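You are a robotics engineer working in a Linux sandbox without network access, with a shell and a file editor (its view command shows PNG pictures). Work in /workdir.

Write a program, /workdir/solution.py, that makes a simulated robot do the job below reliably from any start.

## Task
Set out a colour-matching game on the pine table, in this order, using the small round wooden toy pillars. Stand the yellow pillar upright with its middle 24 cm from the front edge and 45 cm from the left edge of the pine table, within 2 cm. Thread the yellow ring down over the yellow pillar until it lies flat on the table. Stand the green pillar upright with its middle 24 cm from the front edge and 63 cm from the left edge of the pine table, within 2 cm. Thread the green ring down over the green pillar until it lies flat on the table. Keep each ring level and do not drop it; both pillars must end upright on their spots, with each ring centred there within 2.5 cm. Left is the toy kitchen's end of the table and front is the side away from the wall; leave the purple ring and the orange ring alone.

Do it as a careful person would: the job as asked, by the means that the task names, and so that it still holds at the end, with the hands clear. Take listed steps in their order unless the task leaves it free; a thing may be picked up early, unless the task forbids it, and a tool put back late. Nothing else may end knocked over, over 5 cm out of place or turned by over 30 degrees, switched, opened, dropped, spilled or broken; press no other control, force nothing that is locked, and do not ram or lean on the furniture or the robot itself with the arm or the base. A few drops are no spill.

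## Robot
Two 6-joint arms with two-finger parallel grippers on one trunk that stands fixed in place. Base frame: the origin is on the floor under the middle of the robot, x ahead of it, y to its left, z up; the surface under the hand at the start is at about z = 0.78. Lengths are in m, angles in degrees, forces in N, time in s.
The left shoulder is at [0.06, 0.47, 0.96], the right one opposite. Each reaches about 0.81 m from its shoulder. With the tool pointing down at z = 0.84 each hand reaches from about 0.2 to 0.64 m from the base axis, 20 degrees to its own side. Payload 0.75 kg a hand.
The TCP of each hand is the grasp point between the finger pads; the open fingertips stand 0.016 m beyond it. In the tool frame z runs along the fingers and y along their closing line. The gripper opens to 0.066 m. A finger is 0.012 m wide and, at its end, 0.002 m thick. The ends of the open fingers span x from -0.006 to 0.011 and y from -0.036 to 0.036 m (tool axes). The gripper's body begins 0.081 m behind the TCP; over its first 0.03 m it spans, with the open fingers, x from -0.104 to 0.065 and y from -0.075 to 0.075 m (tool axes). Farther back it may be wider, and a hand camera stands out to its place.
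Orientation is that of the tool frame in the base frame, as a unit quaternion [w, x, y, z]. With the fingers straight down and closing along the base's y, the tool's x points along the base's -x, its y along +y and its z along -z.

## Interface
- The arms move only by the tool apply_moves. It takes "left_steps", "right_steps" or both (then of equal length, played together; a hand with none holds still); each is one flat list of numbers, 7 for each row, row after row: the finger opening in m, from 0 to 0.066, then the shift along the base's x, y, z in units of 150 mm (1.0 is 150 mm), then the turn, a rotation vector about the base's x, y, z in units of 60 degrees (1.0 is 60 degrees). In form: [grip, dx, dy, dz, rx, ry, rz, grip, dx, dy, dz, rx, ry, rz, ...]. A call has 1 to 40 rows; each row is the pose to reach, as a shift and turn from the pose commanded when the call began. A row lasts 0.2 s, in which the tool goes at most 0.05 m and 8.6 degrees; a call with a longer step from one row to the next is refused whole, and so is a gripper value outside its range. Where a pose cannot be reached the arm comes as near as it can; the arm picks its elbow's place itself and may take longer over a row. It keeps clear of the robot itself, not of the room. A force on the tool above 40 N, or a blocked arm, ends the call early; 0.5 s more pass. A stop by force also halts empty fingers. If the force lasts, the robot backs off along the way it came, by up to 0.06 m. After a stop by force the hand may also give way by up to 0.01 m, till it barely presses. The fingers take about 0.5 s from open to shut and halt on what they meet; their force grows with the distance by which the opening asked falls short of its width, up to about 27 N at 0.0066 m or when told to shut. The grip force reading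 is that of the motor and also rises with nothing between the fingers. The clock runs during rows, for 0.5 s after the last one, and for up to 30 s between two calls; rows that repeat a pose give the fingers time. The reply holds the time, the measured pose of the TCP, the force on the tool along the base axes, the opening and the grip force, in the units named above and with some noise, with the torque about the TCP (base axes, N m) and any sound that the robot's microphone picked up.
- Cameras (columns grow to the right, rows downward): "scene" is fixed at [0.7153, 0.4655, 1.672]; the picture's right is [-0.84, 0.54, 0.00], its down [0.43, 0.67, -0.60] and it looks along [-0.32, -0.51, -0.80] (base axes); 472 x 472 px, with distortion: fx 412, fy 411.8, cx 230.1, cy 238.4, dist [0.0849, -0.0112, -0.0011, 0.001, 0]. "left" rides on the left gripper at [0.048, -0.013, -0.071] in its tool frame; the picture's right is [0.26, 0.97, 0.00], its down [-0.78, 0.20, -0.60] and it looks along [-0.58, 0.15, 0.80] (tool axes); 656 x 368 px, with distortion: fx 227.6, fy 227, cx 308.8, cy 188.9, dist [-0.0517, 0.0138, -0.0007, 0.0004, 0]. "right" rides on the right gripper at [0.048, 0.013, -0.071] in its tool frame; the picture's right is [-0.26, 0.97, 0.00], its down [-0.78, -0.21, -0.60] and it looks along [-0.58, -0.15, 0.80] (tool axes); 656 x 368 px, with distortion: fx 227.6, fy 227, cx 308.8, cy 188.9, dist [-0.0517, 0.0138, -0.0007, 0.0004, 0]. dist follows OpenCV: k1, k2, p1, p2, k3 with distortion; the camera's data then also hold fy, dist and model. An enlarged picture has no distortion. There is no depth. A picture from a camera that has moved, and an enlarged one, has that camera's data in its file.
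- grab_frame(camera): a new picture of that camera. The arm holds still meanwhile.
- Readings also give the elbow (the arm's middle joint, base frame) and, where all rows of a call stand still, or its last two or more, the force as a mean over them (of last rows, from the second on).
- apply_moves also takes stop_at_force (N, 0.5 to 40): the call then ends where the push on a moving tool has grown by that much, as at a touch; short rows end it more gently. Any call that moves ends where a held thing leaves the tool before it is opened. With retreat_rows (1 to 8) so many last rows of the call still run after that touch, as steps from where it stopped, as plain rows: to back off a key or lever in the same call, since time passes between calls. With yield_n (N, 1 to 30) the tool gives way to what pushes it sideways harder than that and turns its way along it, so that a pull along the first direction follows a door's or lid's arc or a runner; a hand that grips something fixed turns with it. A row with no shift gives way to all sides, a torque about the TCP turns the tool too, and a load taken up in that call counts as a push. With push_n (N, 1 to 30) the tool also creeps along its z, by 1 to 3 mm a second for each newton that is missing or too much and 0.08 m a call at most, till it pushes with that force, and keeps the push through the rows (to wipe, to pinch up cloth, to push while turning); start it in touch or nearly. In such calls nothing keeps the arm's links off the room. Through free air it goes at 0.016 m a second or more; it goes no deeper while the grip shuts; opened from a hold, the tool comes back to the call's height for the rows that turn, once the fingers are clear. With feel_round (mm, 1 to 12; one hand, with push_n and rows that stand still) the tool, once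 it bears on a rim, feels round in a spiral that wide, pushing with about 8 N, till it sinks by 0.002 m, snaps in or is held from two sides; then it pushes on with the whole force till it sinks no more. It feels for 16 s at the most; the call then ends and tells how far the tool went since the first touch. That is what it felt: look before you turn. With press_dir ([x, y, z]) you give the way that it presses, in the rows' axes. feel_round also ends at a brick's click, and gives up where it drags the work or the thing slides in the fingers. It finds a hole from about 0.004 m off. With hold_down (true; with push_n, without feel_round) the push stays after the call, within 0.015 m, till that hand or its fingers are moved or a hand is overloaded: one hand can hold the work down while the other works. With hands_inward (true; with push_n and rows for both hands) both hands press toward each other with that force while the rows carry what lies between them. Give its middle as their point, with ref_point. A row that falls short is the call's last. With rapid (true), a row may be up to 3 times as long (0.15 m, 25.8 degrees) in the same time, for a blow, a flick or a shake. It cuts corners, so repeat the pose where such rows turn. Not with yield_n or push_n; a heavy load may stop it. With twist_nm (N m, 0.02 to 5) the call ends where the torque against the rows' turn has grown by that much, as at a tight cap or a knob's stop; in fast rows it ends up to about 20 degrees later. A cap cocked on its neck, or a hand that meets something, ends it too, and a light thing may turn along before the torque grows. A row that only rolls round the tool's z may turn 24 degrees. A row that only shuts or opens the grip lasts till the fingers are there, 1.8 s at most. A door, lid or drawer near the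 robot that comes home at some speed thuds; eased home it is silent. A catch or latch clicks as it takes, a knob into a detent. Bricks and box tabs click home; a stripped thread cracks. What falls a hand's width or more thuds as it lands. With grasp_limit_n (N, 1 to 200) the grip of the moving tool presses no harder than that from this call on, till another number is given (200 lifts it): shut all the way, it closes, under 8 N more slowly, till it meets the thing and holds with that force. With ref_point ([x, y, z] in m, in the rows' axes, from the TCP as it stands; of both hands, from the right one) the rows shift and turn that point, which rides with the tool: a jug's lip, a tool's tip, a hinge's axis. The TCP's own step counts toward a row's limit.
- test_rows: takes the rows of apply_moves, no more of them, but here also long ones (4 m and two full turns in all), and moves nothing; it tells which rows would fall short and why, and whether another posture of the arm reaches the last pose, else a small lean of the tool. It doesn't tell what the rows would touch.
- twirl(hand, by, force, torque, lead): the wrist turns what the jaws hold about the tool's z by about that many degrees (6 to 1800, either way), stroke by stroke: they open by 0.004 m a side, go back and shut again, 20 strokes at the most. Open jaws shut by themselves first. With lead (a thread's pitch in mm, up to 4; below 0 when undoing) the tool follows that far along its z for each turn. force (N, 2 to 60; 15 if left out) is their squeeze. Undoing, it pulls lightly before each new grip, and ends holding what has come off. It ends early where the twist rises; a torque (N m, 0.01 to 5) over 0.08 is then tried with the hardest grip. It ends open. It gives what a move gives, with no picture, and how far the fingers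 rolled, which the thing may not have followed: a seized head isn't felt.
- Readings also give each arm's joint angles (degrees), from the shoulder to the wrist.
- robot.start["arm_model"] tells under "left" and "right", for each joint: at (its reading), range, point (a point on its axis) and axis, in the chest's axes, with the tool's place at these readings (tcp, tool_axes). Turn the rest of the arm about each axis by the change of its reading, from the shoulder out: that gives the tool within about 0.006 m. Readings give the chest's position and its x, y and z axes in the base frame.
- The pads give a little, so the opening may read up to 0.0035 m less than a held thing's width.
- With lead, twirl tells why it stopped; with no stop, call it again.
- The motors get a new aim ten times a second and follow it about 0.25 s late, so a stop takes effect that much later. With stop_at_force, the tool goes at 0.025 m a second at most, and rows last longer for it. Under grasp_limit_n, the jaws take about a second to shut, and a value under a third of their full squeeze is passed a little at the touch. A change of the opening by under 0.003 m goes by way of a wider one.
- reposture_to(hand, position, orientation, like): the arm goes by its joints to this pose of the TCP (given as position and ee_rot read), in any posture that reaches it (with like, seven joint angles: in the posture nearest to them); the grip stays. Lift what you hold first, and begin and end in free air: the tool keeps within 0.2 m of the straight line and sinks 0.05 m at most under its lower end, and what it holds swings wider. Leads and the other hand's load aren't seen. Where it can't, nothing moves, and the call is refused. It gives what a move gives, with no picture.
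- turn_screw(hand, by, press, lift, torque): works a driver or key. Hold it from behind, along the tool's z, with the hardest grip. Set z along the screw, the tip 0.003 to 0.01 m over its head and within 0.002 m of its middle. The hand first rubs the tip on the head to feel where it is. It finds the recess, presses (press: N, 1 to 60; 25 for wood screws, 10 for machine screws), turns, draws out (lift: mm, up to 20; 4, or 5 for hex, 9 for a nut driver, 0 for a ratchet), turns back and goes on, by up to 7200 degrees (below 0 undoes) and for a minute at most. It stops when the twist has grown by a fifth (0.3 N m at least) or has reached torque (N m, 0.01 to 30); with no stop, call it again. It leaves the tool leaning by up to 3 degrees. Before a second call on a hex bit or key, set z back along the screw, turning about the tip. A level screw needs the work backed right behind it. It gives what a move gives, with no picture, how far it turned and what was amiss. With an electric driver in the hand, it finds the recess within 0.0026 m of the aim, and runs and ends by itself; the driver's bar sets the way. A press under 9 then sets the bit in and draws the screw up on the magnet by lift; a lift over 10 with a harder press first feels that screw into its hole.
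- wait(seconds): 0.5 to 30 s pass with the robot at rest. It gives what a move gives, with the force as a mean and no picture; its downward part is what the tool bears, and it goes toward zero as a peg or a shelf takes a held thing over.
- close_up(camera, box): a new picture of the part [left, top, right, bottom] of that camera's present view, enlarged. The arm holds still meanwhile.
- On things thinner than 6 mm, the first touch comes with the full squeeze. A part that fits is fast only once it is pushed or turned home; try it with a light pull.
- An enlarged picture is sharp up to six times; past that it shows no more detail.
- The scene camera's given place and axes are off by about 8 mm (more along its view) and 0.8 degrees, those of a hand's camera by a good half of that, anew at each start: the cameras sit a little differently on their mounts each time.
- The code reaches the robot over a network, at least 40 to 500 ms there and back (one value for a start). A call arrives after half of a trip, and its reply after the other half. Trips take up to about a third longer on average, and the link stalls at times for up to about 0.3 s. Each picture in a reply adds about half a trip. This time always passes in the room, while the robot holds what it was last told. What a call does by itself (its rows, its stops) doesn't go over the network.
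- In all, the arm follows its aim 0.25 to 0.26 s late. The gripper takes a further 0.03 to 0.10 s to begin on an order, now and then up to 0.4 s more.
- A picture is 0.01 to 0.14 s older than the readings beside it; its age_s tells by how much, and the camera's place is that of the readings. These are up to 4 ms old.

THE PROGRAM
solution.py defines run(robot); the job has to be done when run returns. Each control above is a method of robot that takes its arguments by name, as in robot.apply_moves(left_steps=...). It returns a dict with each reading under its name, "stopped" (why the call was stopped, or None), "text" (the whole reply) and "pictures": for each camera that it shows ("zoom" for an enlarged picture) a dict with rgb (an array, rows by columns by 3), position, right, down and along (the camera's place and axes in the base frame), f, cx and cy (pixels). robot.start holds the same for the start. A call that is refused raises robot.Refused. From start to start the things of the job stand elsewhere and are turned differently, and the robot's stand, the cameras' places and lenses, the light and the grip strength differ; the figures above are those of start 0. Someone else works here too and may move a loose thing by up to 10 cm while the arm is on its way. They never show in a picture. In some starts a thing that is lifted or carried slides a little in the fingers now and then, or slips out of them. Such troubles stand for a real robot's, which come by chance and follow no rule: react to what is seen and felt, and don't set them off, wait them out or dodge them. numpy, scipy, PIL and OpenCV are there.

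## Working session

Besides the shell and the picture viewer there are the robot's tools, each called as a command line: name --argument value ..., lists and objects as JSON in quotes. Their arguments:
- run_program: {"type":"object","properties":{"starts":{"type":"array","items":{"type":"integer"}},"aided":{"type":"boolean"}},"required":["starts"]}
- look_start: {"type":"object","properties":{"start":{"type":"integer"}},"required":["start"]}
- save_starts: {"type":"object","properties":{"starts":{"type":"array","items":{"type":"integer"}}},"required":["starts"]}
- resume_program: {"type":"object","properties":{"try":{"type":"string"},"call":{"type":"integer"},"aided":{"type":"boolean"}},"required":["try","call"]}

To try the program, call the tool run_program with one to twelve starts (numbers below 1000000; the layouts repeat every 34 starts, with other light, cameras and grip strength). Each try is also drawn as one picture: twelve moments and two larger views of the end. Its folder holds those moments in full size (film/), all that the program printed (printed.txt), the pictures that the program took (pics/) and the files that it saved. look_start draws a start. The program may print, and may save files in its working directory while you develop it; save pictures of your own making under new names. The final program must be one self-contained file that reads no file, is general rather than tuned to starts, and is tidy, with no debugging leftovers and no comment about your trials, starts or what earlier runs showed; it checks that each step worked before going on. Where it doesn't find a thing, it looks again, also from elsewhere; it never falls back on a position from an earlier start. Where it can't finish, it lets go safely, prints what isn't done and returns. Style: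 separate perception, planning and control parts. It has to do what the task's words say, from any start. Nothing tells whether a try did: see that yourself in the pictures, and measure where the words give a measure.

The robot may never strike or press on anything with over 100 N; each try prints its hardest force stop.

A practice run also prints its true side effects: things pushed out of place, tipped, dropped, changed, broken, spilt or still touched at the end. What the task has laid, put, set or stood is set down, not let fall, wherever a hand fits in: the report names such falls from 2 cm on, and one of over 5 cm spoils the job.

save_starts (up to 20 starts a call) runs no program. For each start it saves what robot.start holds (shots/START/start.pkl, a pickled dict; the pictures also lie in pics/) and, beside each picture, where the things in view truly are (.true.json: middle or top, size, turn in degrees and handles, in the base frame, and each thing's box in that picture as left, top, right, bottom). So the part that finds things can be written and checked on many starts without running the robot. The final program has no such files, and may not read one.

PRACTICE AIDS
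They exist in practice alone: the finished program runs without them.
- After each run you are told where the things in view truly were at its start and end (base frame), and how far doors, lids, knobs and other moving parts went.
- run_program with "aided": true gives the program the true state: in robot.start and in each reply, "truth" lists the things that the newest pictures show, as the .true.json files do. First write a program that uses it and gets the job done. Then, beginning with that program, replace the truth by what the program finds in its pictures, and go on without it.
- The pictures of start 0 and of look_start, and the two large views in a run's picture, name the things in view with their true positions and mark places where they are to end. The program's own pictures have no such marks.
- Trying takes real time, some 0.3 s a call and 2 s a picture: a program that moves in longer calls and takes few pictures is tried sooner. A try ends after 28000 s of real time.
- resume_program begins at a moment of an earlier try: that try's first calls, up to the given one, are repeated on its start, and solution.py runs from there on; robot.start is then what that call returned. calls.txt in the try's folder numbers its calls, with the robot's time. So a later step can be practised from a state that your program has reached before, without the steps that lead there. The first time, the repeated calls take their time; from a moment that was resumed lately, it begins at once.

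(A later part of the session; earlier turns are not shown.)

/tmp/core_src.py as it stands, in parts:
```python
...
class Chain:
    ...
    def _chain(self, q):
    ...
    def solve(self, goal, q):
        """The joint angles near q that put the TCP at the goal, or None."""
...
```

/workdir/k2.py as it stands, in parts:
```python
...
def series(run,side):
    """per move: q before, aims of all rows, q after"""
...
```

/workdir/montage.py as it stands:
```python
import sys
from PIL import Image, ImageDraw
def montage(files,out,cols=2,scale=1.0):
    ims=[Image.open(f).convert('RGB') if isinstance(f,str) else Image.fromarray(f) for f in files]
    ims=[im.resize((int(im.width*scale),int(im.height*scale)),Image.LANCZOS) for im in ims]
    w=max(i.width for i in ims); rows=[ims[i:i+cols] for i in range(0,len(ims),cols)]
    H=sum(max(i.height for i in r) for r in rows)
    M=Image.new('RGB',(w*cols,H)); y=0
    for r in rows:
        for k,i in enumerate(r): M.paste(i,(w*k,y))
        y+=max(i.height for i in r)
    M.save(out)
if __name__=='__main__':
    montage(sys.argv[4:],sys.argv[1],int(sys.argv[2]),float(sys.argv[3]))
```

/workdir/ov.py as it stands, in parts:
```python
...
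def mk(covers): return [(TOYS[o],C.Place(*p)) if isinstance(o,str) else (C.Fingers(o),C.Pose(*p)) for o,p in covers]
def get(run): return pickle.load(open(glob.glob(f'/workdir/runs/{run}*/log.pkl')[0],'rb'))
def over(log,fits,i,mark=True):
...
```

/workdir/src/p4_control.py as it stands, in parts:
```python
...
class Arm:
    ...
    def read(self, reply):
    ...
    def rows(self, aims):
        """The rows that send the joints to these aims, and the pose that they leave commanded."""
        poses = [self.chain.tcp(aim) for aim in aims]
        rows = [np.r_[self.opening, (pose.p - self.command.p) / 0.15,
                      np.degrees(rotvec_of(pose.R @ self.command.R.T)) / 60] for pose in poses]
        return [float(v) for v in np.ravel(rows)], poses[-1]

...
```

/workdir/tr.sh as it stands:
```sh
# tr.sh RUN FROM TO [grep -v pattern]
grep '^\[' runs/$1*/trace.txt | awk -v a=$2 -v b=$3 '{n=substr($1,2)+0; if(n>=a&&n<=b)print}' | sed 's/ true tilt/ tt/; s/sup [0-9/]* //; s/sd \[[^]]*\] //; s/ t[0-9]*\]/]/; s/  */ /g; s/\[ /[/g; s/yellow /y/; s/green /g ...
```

```bash
cd /workdir; a=$(grep 'lower_onto green' runs/023_start4/trace.txt | head -1 | sed 's/^\[\([0-9]*\).*/\1/'); bash tr.sh 023_start4 $((a-4)) $((a+27)) 'see gring' | sed 's/ w 6[0-9.]*//g'
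```

```text
[176] move l [385.8 -78.5 792.6] e [1.7 -1.1 1. ] r 0.5 F [3 -4 -1] | r [416.7 -149.7 790.9] e [-0.8 0.1 0.3] r 0.8 F [1 -5 -3]
[177] move l [387.4 -79.6 793.6] e [0.9 -0.4 0.8] r 0.3 F [-1 5 -2] | r [416. -149.6 791.2] e [-0.4 -0.2 0.4] r 0.6 F [-2 -10 -2]
[178] move l [388.3 -80. 802.3] e [1.2 -0.8 -2.5] r 0.4 F [6 -10 -1] | r [415.6 -149.7 799.7] e [0.8 -0.4 0.4] r 0.9 F [6 -6 -4]
[180] LOAD gring [407.9 -112.8 801.3] ax [0.2 1.1]
[180] == lower_onto gpillar
[181] move l [389.6 -80.8 862.2] e [1.4 0.6 1. ] r 0.3 F [4 -6 -1] | r [416.4 -150.1 861.1] e [1.3 1.3 1.7] r 0.5 F [6 -5 -1]
[183] LOAD gring [409.4 -111.8 864.4] ax [-0.1 -0.2]
[184] move l [468.1 -82.4 860.7] e [-0. 0.6 7.8] r 0.7 F [-2 7 1] | r [494.8 -151. 860.5] e [-1.6 -0.3 -2.9] r 0.5 F [11 -4 -2]
[185] see gpillar [487.1 -114.5 810.7] ax [0.2 -0.7] hue 1.00 sh 0.98 d [0.6 -0.5 0.7] err [6. -6. 1.] tt 0
[186] see gpillar [485.4 -111.2 807.7] ax [0.3 1.4] hue 0.83 sh 0.87 d [-1.1 2.9 -2.3] err [4. -3. -2.] tt 0
[186] LOAD gring [485.9 -114.1 864.8] ax [2.8 -7.7] miss [-1.4 1.5 11.9] seen True
[187] move l [468.5 -81.1 857. ] e [1.5 -2.9 4.8] r 0.3 F [-2 7 1] | r [495.2 -152.8 858.8] e [1.4 -2.8 -0.8] r 0.4 F [12 -3 0]
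[188] see gpillar [486.4 -113.8 809.4] ax [-0. -0.2] hue 0.93 sh 0.87 d [-0.3 0. -0.6] err [5. -6. -1.] tt 0
[189] see gpillar [486.3 -111.8 808.3] ax [0.6 0.8] hue 0.83 sh 0.86 d [-0.4 2.1 -1.7] err [5. -4. -2.] tt 0
[189] LOAD gring [488.7 -117.2 861.7] ax [1.8 -3.5] miss [1.6 -2.8 8.8] seen True
[190] move l [468.5 -80.3 854. ] e [1.7 -0.8 -2.4] r 0.4 F [11 -12 0] | r [495. -152.6 855.6] e [1.5 -1.2 0.9] r 0.3 F [9 -6 0]
[191] see gpillar [487.3 -113.5 810.5] ax [0.1 0. ] hue 1.00 sh 1.00 d [0.6 0.1 0.5] err [6. -6. 0.] tt 0
[192] see gpillar [486.9 -113.1 809.8] ax [0.2 2. ] hue 0.83 sh 0.81 d [0.1 0.5 -0.2] err [6. -5. -0.] tt 1
[192] LOAD gring [488.4 -114.9 855.1] ax [-1.1 2.7] miss [1.7 -1.9 2.2] seen True
[193] move l [468.3 -79.8 857. ] e [-0.3 0.4 -3.3] r 0.5 F [1 1 -2] | r [495.2 -152.4 858.5] e [-0.6 0.8 -1.3] r 0.1 F [-4 -11 -3]
[194] see gpillar [486.6 -113.5 809.3] ax [-0.1 -0.2] hue 1.00 sh 0.82 d [-0.3 0.1 -0.7] err [6. -6. -1.] tt 0
[195] see gpillar [486.4 -112.7 809.6] ax [-0. 1.5] hue 0.83 sh 0.87 d [-0.4 0.9 -0.4] err [5. -5. -0.] tt 0
[195] LOAD gring [486.6 -113. 856.8] ax [-0.5 0.9] miss [-0.1 0.3 3.8] seen True
[196] move l [468.4 -79.9 854. ] e [0.3 -0.7 2.8] r 0.5 F [3 0 0] | r [495. -152.3 855.9] e [0.6 -0.5 1.9] r 0.1 F [-12 -16 -4]
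[197] see gpillar [487.4 -114.3 810.6] ax [0.3 -0.8] hue 1.00 sh 0.93 d [0.6 -0.8 0.6] err [6. -6. 1.] tt 0
[198] see gpillar [487.3 -113.7 809.8] ax [-0.3 1.9] hue 0.83 sh 0.84 d [0.3 -0. -0.2] err [6. -6. -0.] tt 0
[198] LOAD gring [487.2 -113.8 858.2] ax [-0. -0.2] miss [0.1 0.1 5.2] seen True
[199] move l [468.5 -80.4 845.2] e [2.5 -0. 9.2] r 0.7 F [-18 28 -2] | r [495.3 -152.8 846.9] e [2.4 0.2 6.1] r 0.8 F [12 -5 3]
[200] see gpillar [487.4 -113.6 809.6] ax [-0.1 -0.3] hue 1.00 sh 0.90 d [0.3 0.2 -0.4] err [6. -6. -0.] tt 0
[201] see gpillar [487.3 -112.5 810.1] ax [0.1 1.7] hue 0.75 sh 0.83 d [0.1 1.3 0.1] err [6. -5. 0.] tt 0
[201] LOAD gring [489.5 -114. 855.4] ax [1.8 -2.4] miss [1.9 0.2 2.4] seen True
[202] move l [468.7 -80.3 859.2] e [-1.7 0.2 -3.1] r 0.3 F [-6 11 -4] | r [495.5 -152.6 861.3] e [-1.5 0.4 -6.6] r 0.7 F [-1 -9 -2]
[203] see gpillar [487.2 -113.6 810.3] ax [-0.2 -0.3] hue 1.00 sh 0.88 d [0. 0. 0.3] err [6. -6. 0.] tt 0
[204] see gpillar [487.2 -113. 809. ] ax [0.2 1.3] hue 0.83 sh 0.84 d [0. 0.6 -1. ] err [6. -5. -1.] tt 0
[204] LOAD gring [485.7 -113.2 857.3] ax [1.2 -1.7] miss [-1.9 0.8 4.3] seen True
[205] move l [468.6 -80.5 856.2] e [-0.1 -0.5 0.5] r 0.2 F [-4 9 -2] | r [495.6 -152.4 858.1] e [-0.5 -0.5 -1.8] r 0.2 F [-4 -11 -4]
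[206] see gpillar [487.1 -113.8 810. ] ax [0.3 -0.4] hue 1.00 sh 1.00 d [-0.2 -0.2 0. ] err [6. -6. 0.] tt 0
[207] see gpillar [486.8 -115.1 812.2] ax [-1. 0.9] hue 0.83 sh 0.91 d [-0.4 -1.5 2.2] err [6. -7. 2.] tt 0
[207] LOAD gring [487. -114.2 858.1] ax [0.9 -1.9] miss [-0.2 0.1 5.1] seen True
```

```bash
cd /workdir; sed -i "s#glob.glob(f'/workdir/runs/{run}\*/log.pkl')#glob.glob(f'/workdir/runs/{run}/log.pkl')+glob.glob(f'/workdir/runs/{run}*/log.pkl')#; s#open(glob.glob(f'/workdir/runs/{run}/log.pkl')+glob.glob(f'/workdir/runs/{run}\*/log.pkl')\[0\]#open((glob.glob(f'/workdir/runs/{run}/log.pkl')+glob.glob(f'/workdir/runs/{run}*/log.pkl'))[0]#" ov.py; sed -i 's#runs/$1\*/trace.txt#$(ls -d runs/$1* | head -1)/trace.txt#' tr.sh
cat > k6.py <<'E'
from k2 import *
import re
def grav(ch,q):
    p,ax,pt=ch._chain(q)
    masses=[(pt[2],2),(pt[4],3),(p.p,6),(p.p+p.R[:,0]*.05,6)]
    G=[np.array([np.cross(ax[j],m-pt[j])@[0,0,-1.]*(j<n) for j in range(6)]) for m,n in masses]; G[3]=G[3]-G[2]
    return np.array(G).T
def collect(runs):
    out={}
    for run in runs:
        tr=open(glob.glob(f'runs/{run}*/trace.txt')[0]).read(); bad=set()
        ev=[(int(a),b) for a,b in re.findall(r'\[(\d+) t\d+\] == (.*)',tr)]+[(9999,'')]
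        for (a,b),(c,d) in zip(ev,ev[1:]):
            if b.startswith(('lower','set_down')) or b=='take green ring' and not d.startswith('carry'): bad|=set(range(a+1,c+1))
        for side in ('left','right'):
            ch,S=series(run,side); rows=[]
            for i,q,A,q2,F,T in S:
                if len(A)<4 or i in bad: continue
                d=np.sign(A[-2]-A[-1])*(np.abs(A[-2]-A[-1])>0.015)
                rows.append((i,q,q2,A[-2],A[-1],d,grav(ch,q2)))
            out[run,side]=rows
    return out
if __name__=='__main__':
    data=collect(sys.argv[1:]); keys=[k for k in data if len(data[k])>8]
    for j in range(6):
        R=[(ki,d[j],G[j],(q2-q)[j],push[j]-q2[j],q2[j]) for ki,k in enumerate(keys) for i,q,q2,push,rest,d,G in data[k] if d[j] and (q2-q)[j]*d[j]>.2]
        k,d,g,dq,Y,qq=map(np.array,zip(*R)); one=np.eye(len(keys))[k]; gs=np.abs(g@[.5,1,.6,0])
        for name,M in (('d',np.c_[d,d*0+1]),('g',np.c_[d,d*gs,g@[.5,1,.6,0],d*0+1]),('g4',np.c_[d,d*gs,g,d*0+1]),('perrun',np.c_[d[:,None]*one,one,d*gs,g@[.5,1,.6,0]]),('dq',np.c_[d,d*gs,g@[.5,1,.6,0],d*0+1,d*np.tanh(abs(dq)/2)])):
            w=np.linalg.solve(M.T@M+1e-4*np.eye(M.shape[1]),M.T@Y); print(j,len(Y),name,'sd %.3f'%(Y-M@w).std(),w)
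E
python3 k6.py 023_start0 023_start4 023_start9
```

```text
0 52 d sd 0.162 [ 0.11 -0.03]
0 52 g sd 0.162 [ 0.11  0.00  0.00 -0.03]
0 52 g4 sd 0.162 [ 0.11  0.00  0.00  0.00  0.00  0.00 -0.03]
0 52 perrun sd 0.155 [ 0.08  0.10  0.08  0.16  0.02  0.01 -0.05 -0.06  0.00  0.00]
0 52 dq sd 0.160 [ 0.15  0.00  0.00 -0.03 -0.07]
1 76 d sd 0.493 [ 1.08 -1.22]
1 76 g sd 0.201 [ 0.33  1.06 -1.79  0.06]
1 76 g4 sd 0.187 [ 0.34  1.05 -3.04 -2.43  1.31  4.13 -0.20]
1 76 perrun sd 0.191 [ 0.35  0.28  0.42  0.35  0.07  0.09  0.01  0.07  1.04 -1.79]
1 76 dq sd 0.201 [ 0.35  1.06 -1.79  0.06 -0.02]
2 78 d sd 0.292 [ 0.46 -0.34]
2 78 g sd 0.276 [-0.15  1.40 -1.50  0.32]
2 78 g4 sd 0.274 [-0.14  1.38  0.00 -2.05 -0.40 -9.73 -0.14]
2 78 perrun sd 0.254 [-0.26 -0.21 -0.17 -0.37  0.40  0.37  0.54  0.57  1.60 -1.82]
2 78 dq sd 0.273 [-0.20  1.66 -1.54  0.33 -0.11]
3 56 d sd 0.146 [ 0.04  0.02]
3 56 g sd 0.141 [ 0.01  3.72 -5.02  0.01]
3 56 g4 sd 0.141 [ 0.01  3.74  0.00  0.00 -2.65  0.81  0.01]
3 56 perrun sd 0.136 [-0.02  0.05 -0.02  0.04 -0.02  0.05  0.01 -0.02  4.28 -6.53]
3 56 dq sd 0.141 [ 0.00  3.20 -4.39  0.01  0.03]
4 79 d sd 0.210 [ 0.10 -0.03]
4 79 g sd 0.204 [ 0.14 -2.23 -3.64  0.03]
4 79 g4 sd 0.204 [ 0.14 -2.24  0.00  0.00 -2.20 -0.65 -0.00]
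4 79 perrun sd 0.192 [ 0.12  0.07  0.15  0.15  0.01  0.12 -0.01 -0.05 -1.67 -3.44]
4 79 dq sd 0.203 [ 0.08 -1.94 -3.53  0.03  0.06]
5 52 d sd 0.233 [ 0.08 -0.00]
5 52 g sd 0.233 [ 0.08  0.03  0.00 -0.00]
5 52 g4 sd 0.233 [ 0.08  0.03  0.00  0.00  0.00 -0.07 -0.00]
5 52 perrun sd 0.222 [ 0.09 -0.01  0.10  0.17 -0.03  0.03 -0.02  0.03  0.00 -0.00]
5 52 dq sd 0.232 [ 0.05  0.04 -0.00  0.00  0.06]
```

```bash
cd /workdir && ls && wc -l src/*.py && cat src/p0_head.py src/p1_perception.py
```

```text
__pycache__
a1.pkl
a1.py
a2.py
a3.py
a4.py
a5.py
b1.py
b2.py
b3.py
c1.py
c2.py
c3.py
dbg.py
devlib.py
e1.py
e2.py
k1.py
k2.py
k3.pkl
k3.py
k4.py
k5.py
k6.py
kin.py
lab.py
main.py
montage.py
ov.py
pics
plot.py
runs
shots
show.sh
solution.py
src
start0
t1.py
t2.py
t3.py
t4.py
t5.py
t6.py
t7.py
tr.sh
view
vis.py
   72 src/p0_head.py
  391 src/p1_perception.py
  168 src/p2_estimation.py
  208 src/p3_planning.py
  189 src/p4_control.py
  312 src/p5_job.py
 1340 total
"""Colour-matching game: stand two pillars on their spots and thread a ring over each.

The file has five parts: perception (pictures to poses), estimation (a Kalman filter over the
arms' unread joint errors, the table's corner and the toys), planning (grips and routes),
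control (moves that allow for the joints' friction) and the job itself.
Lengths are in metres and angles in degrees. A hand's pose is that of the point between its
fingertips, with the tool's axes.
"""
from collections import namedtuple

import cv2
import numpy as np
from scipy.spatial.transform import Rotation

UP = np.array([0.0, 0.0, 1.0])
TABLE_Z = 0.78
FROM_FRONT = 0.24
FROM_LEFT = {"yellow": 0.45, "green": 0.63}
TIP = np.array([0.0, 0.0, 0.016])  # the fingertips' middle, seen from the TCP
OPEN = 0.066
BORE = 0.016  # radius of a ring's hole

Pose = namedtuple("Pose", "p R")
Place = namedtuple("Place", "centre axis")


class Setback(Exception):
    """A step did not work; the hands let go and the step is tried afresh."""


def norm(v):
    return np.linalg.norm(v, axis=-1)


def unit(v):
    return v / np.maximum(norm(v), 1e-12)[..., None]


def flat(v):
    return v * [1.0, 1.0, 0.0]


def turn(rotvec):
    return Rotation.from_rotvec(rotvec).as_matrix()


def rotvec_of(R):
    return Rotation.from_matrix(R).as_rotvec()


def angle(a, b):
    return np.degrees(np.arctan2(norm(np.cross(a, b)), a @ b))


def aligning(a, b):
    """The least rotation that takes direction a to direction b."""
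    return turn(unit(np.cross(a, b)) * np.radians(angle(a, b)))


def heading(degrees):
    return np.array([np.cos(np.radians(degrees)), np.sin(np.radians(degrees)), 0.0])


def bearing(v):
    return np.degrees(np.arctan2(v[1], v[0]))


def nearest_rotation(columns):
    u, _, vt = np.linalg.svd(np.array(columns, float).T)
    return u @ vt


# ---------------------------------------------------------------------------------------------
# Perception
# ---------------------------------------------------------------------------------------------

DBG = {}
NEAR = 0.015  # how far from its known place a toy is sought first

Sighting = namedtuple("Sighting", "centre axis covariance hue sharp")


def sight_lines(points, eye):
    """Points along the way from each of the points toward the eye."""
    steps = np.r_[0.001, np.arange(0.002, 0.13, 0.003)]
    return points[:, None] + unit(eye - points)[:, None] * steps[:, None]


class Fingers(namedtuple("Fingers", "width")):
    """Two wedge-shaped fingers, described from the middle of their tips."""

    TIP_HALF, TIP_THICK = 0.005, 0.0016
    FRONT, BACK, INNER, OUTER = 0.348, 0.193, 0.096, 0.453  # slopes of the four faces

    def hides(self, pose, points, eye, margin):
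        x, y, z = np.moveaxis((sight_lines(points, eye) - pose.p) @ pose.R, -1, 0)
        y = np.abs(y) - self.width / 2
        return ((z < margin) & (x > -self.TIP_HALF + self.FRONT * z - margin)
                & (x < self.TIP_HALF - self.BACK * z + margin) & (y > -self.INNER * z - margin)
                & (y < self.TIP_THICK - self.OUTER * z + margin)).any(1)

    def edges(self):
        """Points on the edges of both fingertips, and the edges' directions there."""
        points, along = [], []
        for side in (1, -1):
            front = np.array([-self.TIP_HALF, side * self.width / 2, 0])
            back = front + [2 * self.TIP_HALF, side * self.TIP_THICK, 0]
            for start, run in ((front, np.array([2 * self.TIP_HALF, 0, 0])),
                               (front, 0.025 * np.array([-self.FRONT, side * self.INNER, -1])),
                               (back, 0.025 * np.array([self.BACK, side * self.OUTER, -1]))):
                points.append(start + np.linspace(0.1, 0.9, 12)[:, None] * run)
                along.append(np.tile(unit(run), (12, 1)))
        return np.concatenate(points), np.concatenate(along)

    def hull(self):
        """Points on the fingers and on the underside of the hand's body."""
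        points = [[x, side * (self.width / 2 + y), -h]
                  for h in np.arange(0, 0.08, 0.012) for side in (1, -1)
                  for x in (-self.TIP_HALF - self.FRONT * h, 0, self.TIP_HALF + self.BACK * h)
                  for y in (self.INNER * h, self.TIP_THICK + self.OUTER * h)]
        for xs, half, h in (((-0.02, 0.035), 0.075, 0.091), ((0.035, 0.068), 0.03, 0.084),
                            ((0.035, 0.068), 0.03, 0.12), ((-0.108, -0.03), 0.025, 0.111)):
            points += [[x, y, -h] for x in np.linspace(*xs, 4) for y in np.linspace(-half, half, 7)]
        return np.array(points)


class Toy:
    """A round wooden toy: a pillar with bevelled ends, or a chamfered ring with a countersunk hole."""

    BEVEL, CHAMFER, COUNTERSINK = 0.001, 0.008, 0.004
    HUES = {"yellow": (38.0, 72.0, 6.0), "green": (80.0, 165.0, 30.0)}  # from, to, full contrast

    def __init__(self, colour, kind, radius, height):
        self.name = f"{colour} {kind}"
        self.colour, self.is_ring = colour, kind == "ring"
        self.radius, self.half = radius, height / 2
        circles = [(radius - self.BEVEL / 2, self.half - self.BEVEL / 2)]
        if self.is_ring:
            circles = [(radius, self.half - self.CHAMFER), (radius - self.CHAMFER, self.half),
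                       (BORE + self.COUNTERSINK, self.half), (BORE, self.half - self.COUNTERSINK)]
        self.circles = [(r, side * z) for r, z in circles for side in (1, -1)]

    def hides(self, place, points, eye, margin=-1e-4):
        """Which of the points this toy, grown by the margin, hides from the eye."""
        d = sight_lines(points, eye) - place.centre
        z = d @ place.axis
        r = norm(d - z[..., None] * place.axis)
        depth = self.half - np.abs(z)
        inside = (depth > -margin) & (r < self.radius + margin)
        inside &= r < self.radius + margin + depth - (self.CHAMFER if self.is_ring else self.BEVEL)
        if self.is_ring:
            inside &= r > BORE - margin + np.maximum(0, self.COUNTERSINK - depth)
        return inside.any(1)

    def edges(self, place, eye):
        """Points on the edges that the eye sees, and the edges' directions there."""
        centre, axis = place
        to_eye = eye - centre - axis * ((eye - centre) @ axis)
        a = unit(to_eye + 1e-9)
        b = np.cross(axis, a)
        phi = np.linspace(0, 2 * np.pi, 48 if self.is_ring else 72, endpoint=False)[:, None]
        radial, tangent = np.cos(phi) * a + np.sin(phi) * b, np.cos(phi) * b - np.sin(phi) * a
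        points = [centre + r * radial + z * axis for r, z in self.circles]
        along = [tangent] * len(points)
        if not self.is_ring and norm(to_eye) > 1.2 * self.radius:
            cos = self.radius / norm(to_eye)
            heights = np.linspace(-0.94, 0.94, 20)[:, None] * self.half
            for sin in (np.sqrt(1 - cos ** 2), -np.sqrt(1 - cos ** 2)):
                points.append(centre + self.radius * (cos * a + sin * b) + heights * axis)
                along.append(np.tile(axis, (len(heights), 1)))
        points, along = np.concatenate(points), np.concatenate(along)
        seen = ~self.hides(place, points, eye)
        return points[seen], along[seen]

    def outline(self, centres, axis, eye):
        """For each centre, points round the toy's silhouette and their outward directions."""
        sight = unit(centres - eye)[:, None]
        across = unit(np.cross(axis, sight))
        away = np.cross(across, axis)
        phi = np.radians(np.arange(11.25, 360, 22.5))
        level = np.sign(np.cos(phi))
        if not self.is_ring:
            phi = np.r_[phi, np.radians([90] * 4 + [270] * 4)]
            level = np.r_[level, [-0.6, -0.2, 0.2, 0.6] * 2]
        radial = np.cos(phi)[:, None] * away + np.sin(phi)[:, None] * across
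        rise = (-np.sign(sight @ axis) * level)[..., None] * axis
        rim = self.radius * radial + self.circles[0][1] * rise
        outward = unit(np.cross(np.cross(axis, radial), centres[:, None] + rim - eye))
        outward *= np.sign((outward * rim).sum(-1, keepdims=True))
        if self.is_ring:
            chamfer = self.CHAMFER * (rise - radial)
            rim += chamfer * ((chamfer * outward).sum(-1, keepdims=True) > 0)
        return centres[:, None] + rim, outward


class View:
    """One picture, with the lens and the pose of the camera that took it."""

    def __init__(self, picture, pose):
        self.pose = pose
        self.rgb = cv2.GaussianBlur(picture["rgb"].astype(np.float32), (0, 0), 0.8)
        self.focal = np.array([picture["f"], picture.get("fy", picture["f"])], float)
        self.middle = np.array([picture["cx"], picture["cy"]], float)
        self.dist = np.array(picture.get("dist", np.zeros(5)), float)

    def project(self, points):
        d = (points - self.pose.p) @ self.pose.R
        x, y = (d[..., i] / np.maximum(d[..., 2], 1e-3) for i in (0, 1))
        k1, k2, p1, p2, _ = self.dist
        r2 = np.minimum(x * x + y * y, 5)
        k = 1 + k1 * r2 + k2 * r2 * r2
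        return self.middle + self.focal * np.stack(
            [x * k + 2 * p1 * x * y + p2 * (r2 + 2 * x * x),
             y * k + 2 * p2 * x * y + p1 * (r2 + 2 * y * y)], -1)

    def shows(self, pixels):
        return ((pixels > 2) & (pixels < np.array(self.rgb.shape[1::-1]) - 3)).all(-1)

    def colours(self, pixels):
        count = pixels.size // 2
        block = np.resize(pixels.astype(np.float32), (count // 1000 + 1, 1000, 2))
        found = cv2.remap(self.rgb, block, None, cv2.INTER_LINEAR, borderMode=cv2.BORDER_REPLICATE)
        return found.reshape(-1, 3)[:count].reshape(*pixels.shape[:-1], 3)

    def normals(self, points, along):
        t = unit(self.project(points + 1e-4 * along) - self.project(points))
        return np.c_[-t[:, 1], t[:, 0]]

    def pixel_size(self, point):
        return (point - self.pose.p) @ self.pose.R[:, 2] / self.focal[0]


def hue_of(rgb):
    r, g, b = np.moveaxis(rgb, -1, 0)
    return np.degrees(np.arctan2(np.sqrt(3) * (g - b), 2 * r - g - b))


def is_robot(rgb):
    """The robot is dark and without colour."""
    return (np.ptp(rgb, axis=-1) < 0.3 * rgb.max(-1) + 10) & (rgb.max(-1) < 120)


def woodiness(rgb):
    """High on the pine, lit or shaded, and low on the floor, the robot and most other things."""
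    r, g, b = np.moveaxis(rgb, -1, 0)
    return (np.minimum(g, 2 * r - g) - b) / (rgb.max(-1) + 10)


def outline_scores(view, toy, centres, axis, covers, least):
    """For each centre, the share of the toy's outline that has its hue inside and another outside.

    covers are the (thing, place)s in the way; an outline of which less than the share least is in
    sight scores less.
    """
    (low, high, contrast), gap = Toy.HUES[toy.colour], 0.003
    points, outward = toy.outline(centres, axis, view.pose.p)
    pixels = [view.project(points + side * gap * outward) for side in (-1, 1)]
    inner, outer = (view.colours(p) for p in pixels)
    usable = view.shows(pixels[0]) & view.shows(pixels[1]) & ~is_robot(inner) & ~is_robot(outer)
    for other, place in covers:
        usable &= ~other.hides(place, points[len(points) // 2], view.pose.p, gap)
    hue = hue_of(inner)
    step = hue - hue_of(outer)
    step = np.where(step < -25, -step, step)
    match = (hue > low) & (hue < high) & (np.ptp(inner, axis=-1) > 20)
    return (np.clip(step / contrast, 0, 1) * match * usable).mean(1) / np.maximum(usable.mean(1), least)


def least_share(span):
    """A toy that is sought far and wide must be in plain sight."""
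    return 0.75 if span > NEAR else 0.25


def level_grid(span, pitch):
    ticks = np.arange(-span, span + 1e-6, pitch)
    return np.stack(np.meshgrid(ticks, ticks, [0.0]), -1).reshape(-1, 3)


def likely_centres(view, toy, guess, span, covers):
    """The best few centres on a level grid round the guessed place."""
    grid = guess.centre + level_grid(span, 0.003)
    if span > NEAR:
        low, high, _ = Toy.HUES[toy.colour]
        probes = (UP * toy.half + np.outer([1, -1], heading(0)) * (BORE + toy.radius) / 2) * toy.is_ring
        pixels = view.project(grid + probes[:, None])
        hue = hue_of(view.colours(pixels))
        from_above = unit(view.pose.p - grid)[:, 2] > 0.6
        grid, covers = grid[from_above & ((hue > low) & (hue < high) & view.shows(pixels)).any(0)], ()
    if not len(grid):
        return []
    scores = np.concatenate([outline_scores(view, toy, part, guess.axis, covers, least_share(span))
                             for part in np.array_split(grid, len(grid) // 5000 + 1)])
    found = []
    while len(found) < 3 and scores.max() > 0.45:
        near = norm(grid - grid[scores.argmax()])
        best = (near < 0.008) & (scores > scores.max() - 0.03)
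        found.append((scores.max(), Place(grid[best].mean(0), guess.axis)))
        scores[near < 0.03] = 0
    return found


def find_edges(view, pixels, normals, reach):
    """The offset along each normal to the colour edge near by, its strength, and the colours passed."""
    offsets = np.arange(-reach - 1.5, reach + 1.51, 0.5)
    scan = pixels[:, None] + normals[:, None] * offsets[:, None]
    colours = view.colours(scan)
    slope, offsets = norm(colours[:, 4:] - colours[:, :-4]), offsets[3:-3]
    before, at, after = slope[:, :-2], slope[:, 1:-1], slope[:, 2:]
    peaks = at * (at >= before) * (at >= after)
    pick = np.arange(len(scan)), (peaks * np.exp(-0.8 * (offsets / reach) ** 2)).argmax(1)
    bend = np.minimum(before[pick] - 2 * at[pick] + after[pick], -1e-3)
    offset = offsets[pick[1]] + 0.25 * np.clip((before[pick] - after[pick]) / bend, -1, 1)
    return offset, peaks[pick] * view.shows(scan).all(1), colours


def fit_rigid(view, points, pivot, normals, targets, weights, scale, prior):
    """Robust least squares for the shift and the turn about the pivot that put points on edges.

    prior is (stiffness, offset): the step is also drawn toward cancelling that offset.
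    Returns the step, its information matrix and the points' remaining errors in pixels.
    """
    stiffness, offset = prior
    step = np.zeros(6)
    for _ in range(4):
        arms = (points - pivot) @ turn(step[3:]).T
        moved = pivot + step[:3] + arms
        pixels = view.project(moved)
        errors = ((pixels - targets) * normals).sum(1)
        slopes = np.stack([((view.project(moved + d) - pixels) * normals).sum(1)
                           for d in 1e-5 * np.eye(3)], 1) / 1e-5
        jacobian = np.c_[slopes, np.cross(arms, slopes)]
        weighted = jacobian.T * weights / (1 + (errors / scale) ** 2)
        information = weighted @ jacobian + stiffness
        step -= np.linalg.solve(information, weighted @ errors + stiffness @ (step + offset))
    return step, information, errors


def visible_edges(view, toy, place, covers):
    points, along = toy.edges(place, view.pose.p)
    for other, at in covers:
        free = ~other.hides(at, points, view.pose.p, 0.0015)
        points, along = points[free], along[free]
    return points, along


def best_shift(view, points, along, shifts, gap):
    """The shift that lays the points best on edges in the picture, whatever their colours."""
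    pixels = view.project(points + shifts[:, None])
    across = max(1, gap / view.pixel_size(points.mean(0))) * view.normals(points, along)
    step = norm(view.colours(pixels + across) - view.colours(pixels - across))
    return shifts[(step / (step + 40) * view.shows(pixels)).sum(1).argmax()]


def fit_toy(view, toy, guess, covers, least, loose):
    """Refine a toy's place on its edges. A loose toy may be far from its guessed tilt and height."""
    centre, axis = guess
    size = view.pixel_size(centre)
    tilt, rise = (0.3, 0.02) if loose else (0.06, 0.008)
    for grade in (7, 6, 5) * loose + (4, 4, 3, 2, 1.5, 1.5):
        reach = round(grade * max(1, 0.0006 / size))
        points, along = visible_edges(view, toy, Place(centre, axis), covers)
        if len(points) < 16:
            return None
        pixels, normals = view.project(points), view.normals(points, along)
        offsets, strength, colours = find_edges(view, pixels, normals, reach)
        weights = np.minimum(strength / 30, 1) ** 2 * (strength > 5) * ~is_robot(colours).any(1)
        strayed = np.r_[centre - guess.centre, np.cross(guess.axis, axis)]
        stiffness = np.diag(1 / np.array([0.05, 0.05, rise, tilt, tilt, tilt]) ** 2)
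        stiffness[3:, 3:] += 1e7 * np.outer(axis, axis)  # a spin about the axis means nothing
        step, information, errors = fit_rigid(
            view, points, centre, normals, pixels + normals * offsets[:, None], weights,
            reach / 4, (stiffness, strayed))
        centre, axis = centre + step[:3], turn(step[3:]) @ axis
    support = ((np.abs(errors) < max(0.8, 0.0006 / size)) & (weights > 0)).sum()
    if support < max(70 if toy.is_ring else 16, 0.62 * (weights > 0).sum()):
        return None
    low, high, _ = Toy.HUES[toy.colour]
    if not low - 15 < np.median(hue_of(view.colours(view.project(0.8 * points + 0.2 * centre)))) < high - 6:
        return None
    to_place = np.eye(6)
    to_place[3:, 3:] = np.cross(np.eye(3), axis).T
    noise = max(0.3, 0.0001 / size) ** 2 * support / 6
    covariance = noise * to_place @ np.linalg.inv(information) @ to_place.T
    covariance += np.diag([0.0002] * 3 + [0.003] * 3) ** 2
    hue = outline_scores(view, toy, centre[None], axis, covers, least)[0]
    sharp = ((np.abs(errors) < max(0.6, 0.0003 / size)) & (weights > 0.1)).mean()
    DBG[tuple(centre)] = (support, (weights > 0).sum(), len(points))
    return Sighting(centre, axis, covariance, hue, sharp)


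def find_toy(view, toy, guesses, span, covers=(), loose=False):
    """The toy as seen within the span of one of the guessed places, or None.

    Far and wide a toy is known by its hue. Near its known place sharp edges will do as well, since
    glare and shade can wash the hue out.
    """
    candidates = [c for guess in guesses for c in likely_centres(view, toy, guess, span, covers)]
    places = [place for _, place in sorted(candidates, key=lambda c: -c[0])[:3]]
    for guess in guesses if span <= NEAR else ():
        points, along = visible_edges(view, toy, guess, covers)
        if len(points) >= 16 and view.shows(view.project(points)).mean() > 0.5:
            shift = best_shift(view, points, along, level_grid(span, 0.001), 0.0007)
            places += [guess, guess._replace(centre=guess.centre + shift)]
    fits = filter(None, [fit_toy(view, toy, place, covers, least_share(span), loose) for place in places])
    fits = [fit for fit in fits if (fit.hue > 0.8 if span > NEAR else fit.hue > 0.55 or fit.sharp > 0.5)]
    return max(fits, key=lambda fit: fit.hue + 2 * fit.sharp, default=None)


def find_table_edge(view, origin, outward, is_clear):
    """Two points on the table's edge that runs near the origin, or None.

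    Scan lines cross the expected edge; each gives the innermost place where the pine ends,
    and the straight line that most of these places share is the edge.
    """
    along = np.cross(UP, outward)
    spots, depths = np.arange(-0.45, 0.45, 0.006), np.arange(-0.16, 0.20, 0.001)
    grid = origin + spots[:, None, None] * along + depths[:, None] * outward
    pixels = view.project(grid)
    colours = view.colours(pixels)
    sharp, broad = (np.roll(colours, -n, 1) - np.roll(colours, n, 1) for n in (2, 6))
    step = norm(sharp - broad / 3)
    wood = cv2.blur(woodiness(colours), (7, 1))
    inner, outer = cv2.dilate(wood, np.ones((1, 80)), anchor=(79, 0)), np.roll(wood, -6, 1)
    usable = cv2.erode((view.shows(pixels) & is_clear(grid)).astype(np.uint8), np.ones((1, 19))) > 0
    ends = usable & (inner > 0.3) & (outer < np.minimum(inner - 0.12, 0.38))
    pine_beyond = np.cumsum(((wood > 0.45) & usable)[:, ::-1], 1)[:, ::-1]
    ends &= np.roll(pine_beyond, -6, 1) < 8
    ends &= (step > 14) & (step >= cv2.dilate(step, np.ones((1, 13))))
    ends[:, :22] = ends[:, -10:] = False
    lines = ends.any(1)
    s, d = spots[lines], depths[ends.argmax(1)[lines]]
    best = np.zeros(len(s), bool)
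    for slope in np.arange(-0.15, 0.151, 0.01) if len(s) else ():
        together = np.abs(np.subtract.outer(d - slope * s, d - slope * s)) < 0.002
        best = max(best, together[together.sum(1).argmax()], key=np.sum)
    if best.sum() < 15:
        return None
    line, ends = np.polyfit(s[best], d[best], 1), np.percentile(s[best], [10, 90])
    return origin + ends[:, None] * along + np.polyval(line, ends)[:, None] * outward


def fit_camera_mount(view, width):
    """The camera's true pose in the tool's frame, from a view of the fingertips, or None."""
    points, along = Fingers(width).edges()
    points = points + TIP
    normals = view.normals(points, along)
    ticks = np.arange(-0.016, 0.0161, 0.001)
    shifts = np.stack(np.meshgrid(ticks, ticks, ticks[::3]), -1).reshape(-1, 3) @ view.pose.R.T
    shift, R = best_shift(view, points, along, shifts, 0.0007), np.eye(3)
    stiffness = np.diag([1e2] * 3 + [4e4] * 3)
    for reach in (14, 8, 4, 3):
        moved = TIP + shift + (points - TIP) @ R.T
        pixels = view.project(moved)
        offsets, strength, _ = find_edges(view, pixels, normals, reach)
        step, _, errors = fit_rigid(view, moved, TIP + shift, normals,
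                                    pixels + normals * offsets[:, None], strength > 25,
                                    reach / 3, (stiffness, np.r_[shift, rotvec_of(R)]))
        shift, R = shift + step[:3], turn(step[3:]) @ R
    if ((np.abs(errors) < 1) & (strength > 25)).reshape(2, -1).sum(1).min() < 16:
        return None
    return Pose(TIP + R.T @ (view.pose.p - TIP - shift), R.T @ view.pose.R)
```

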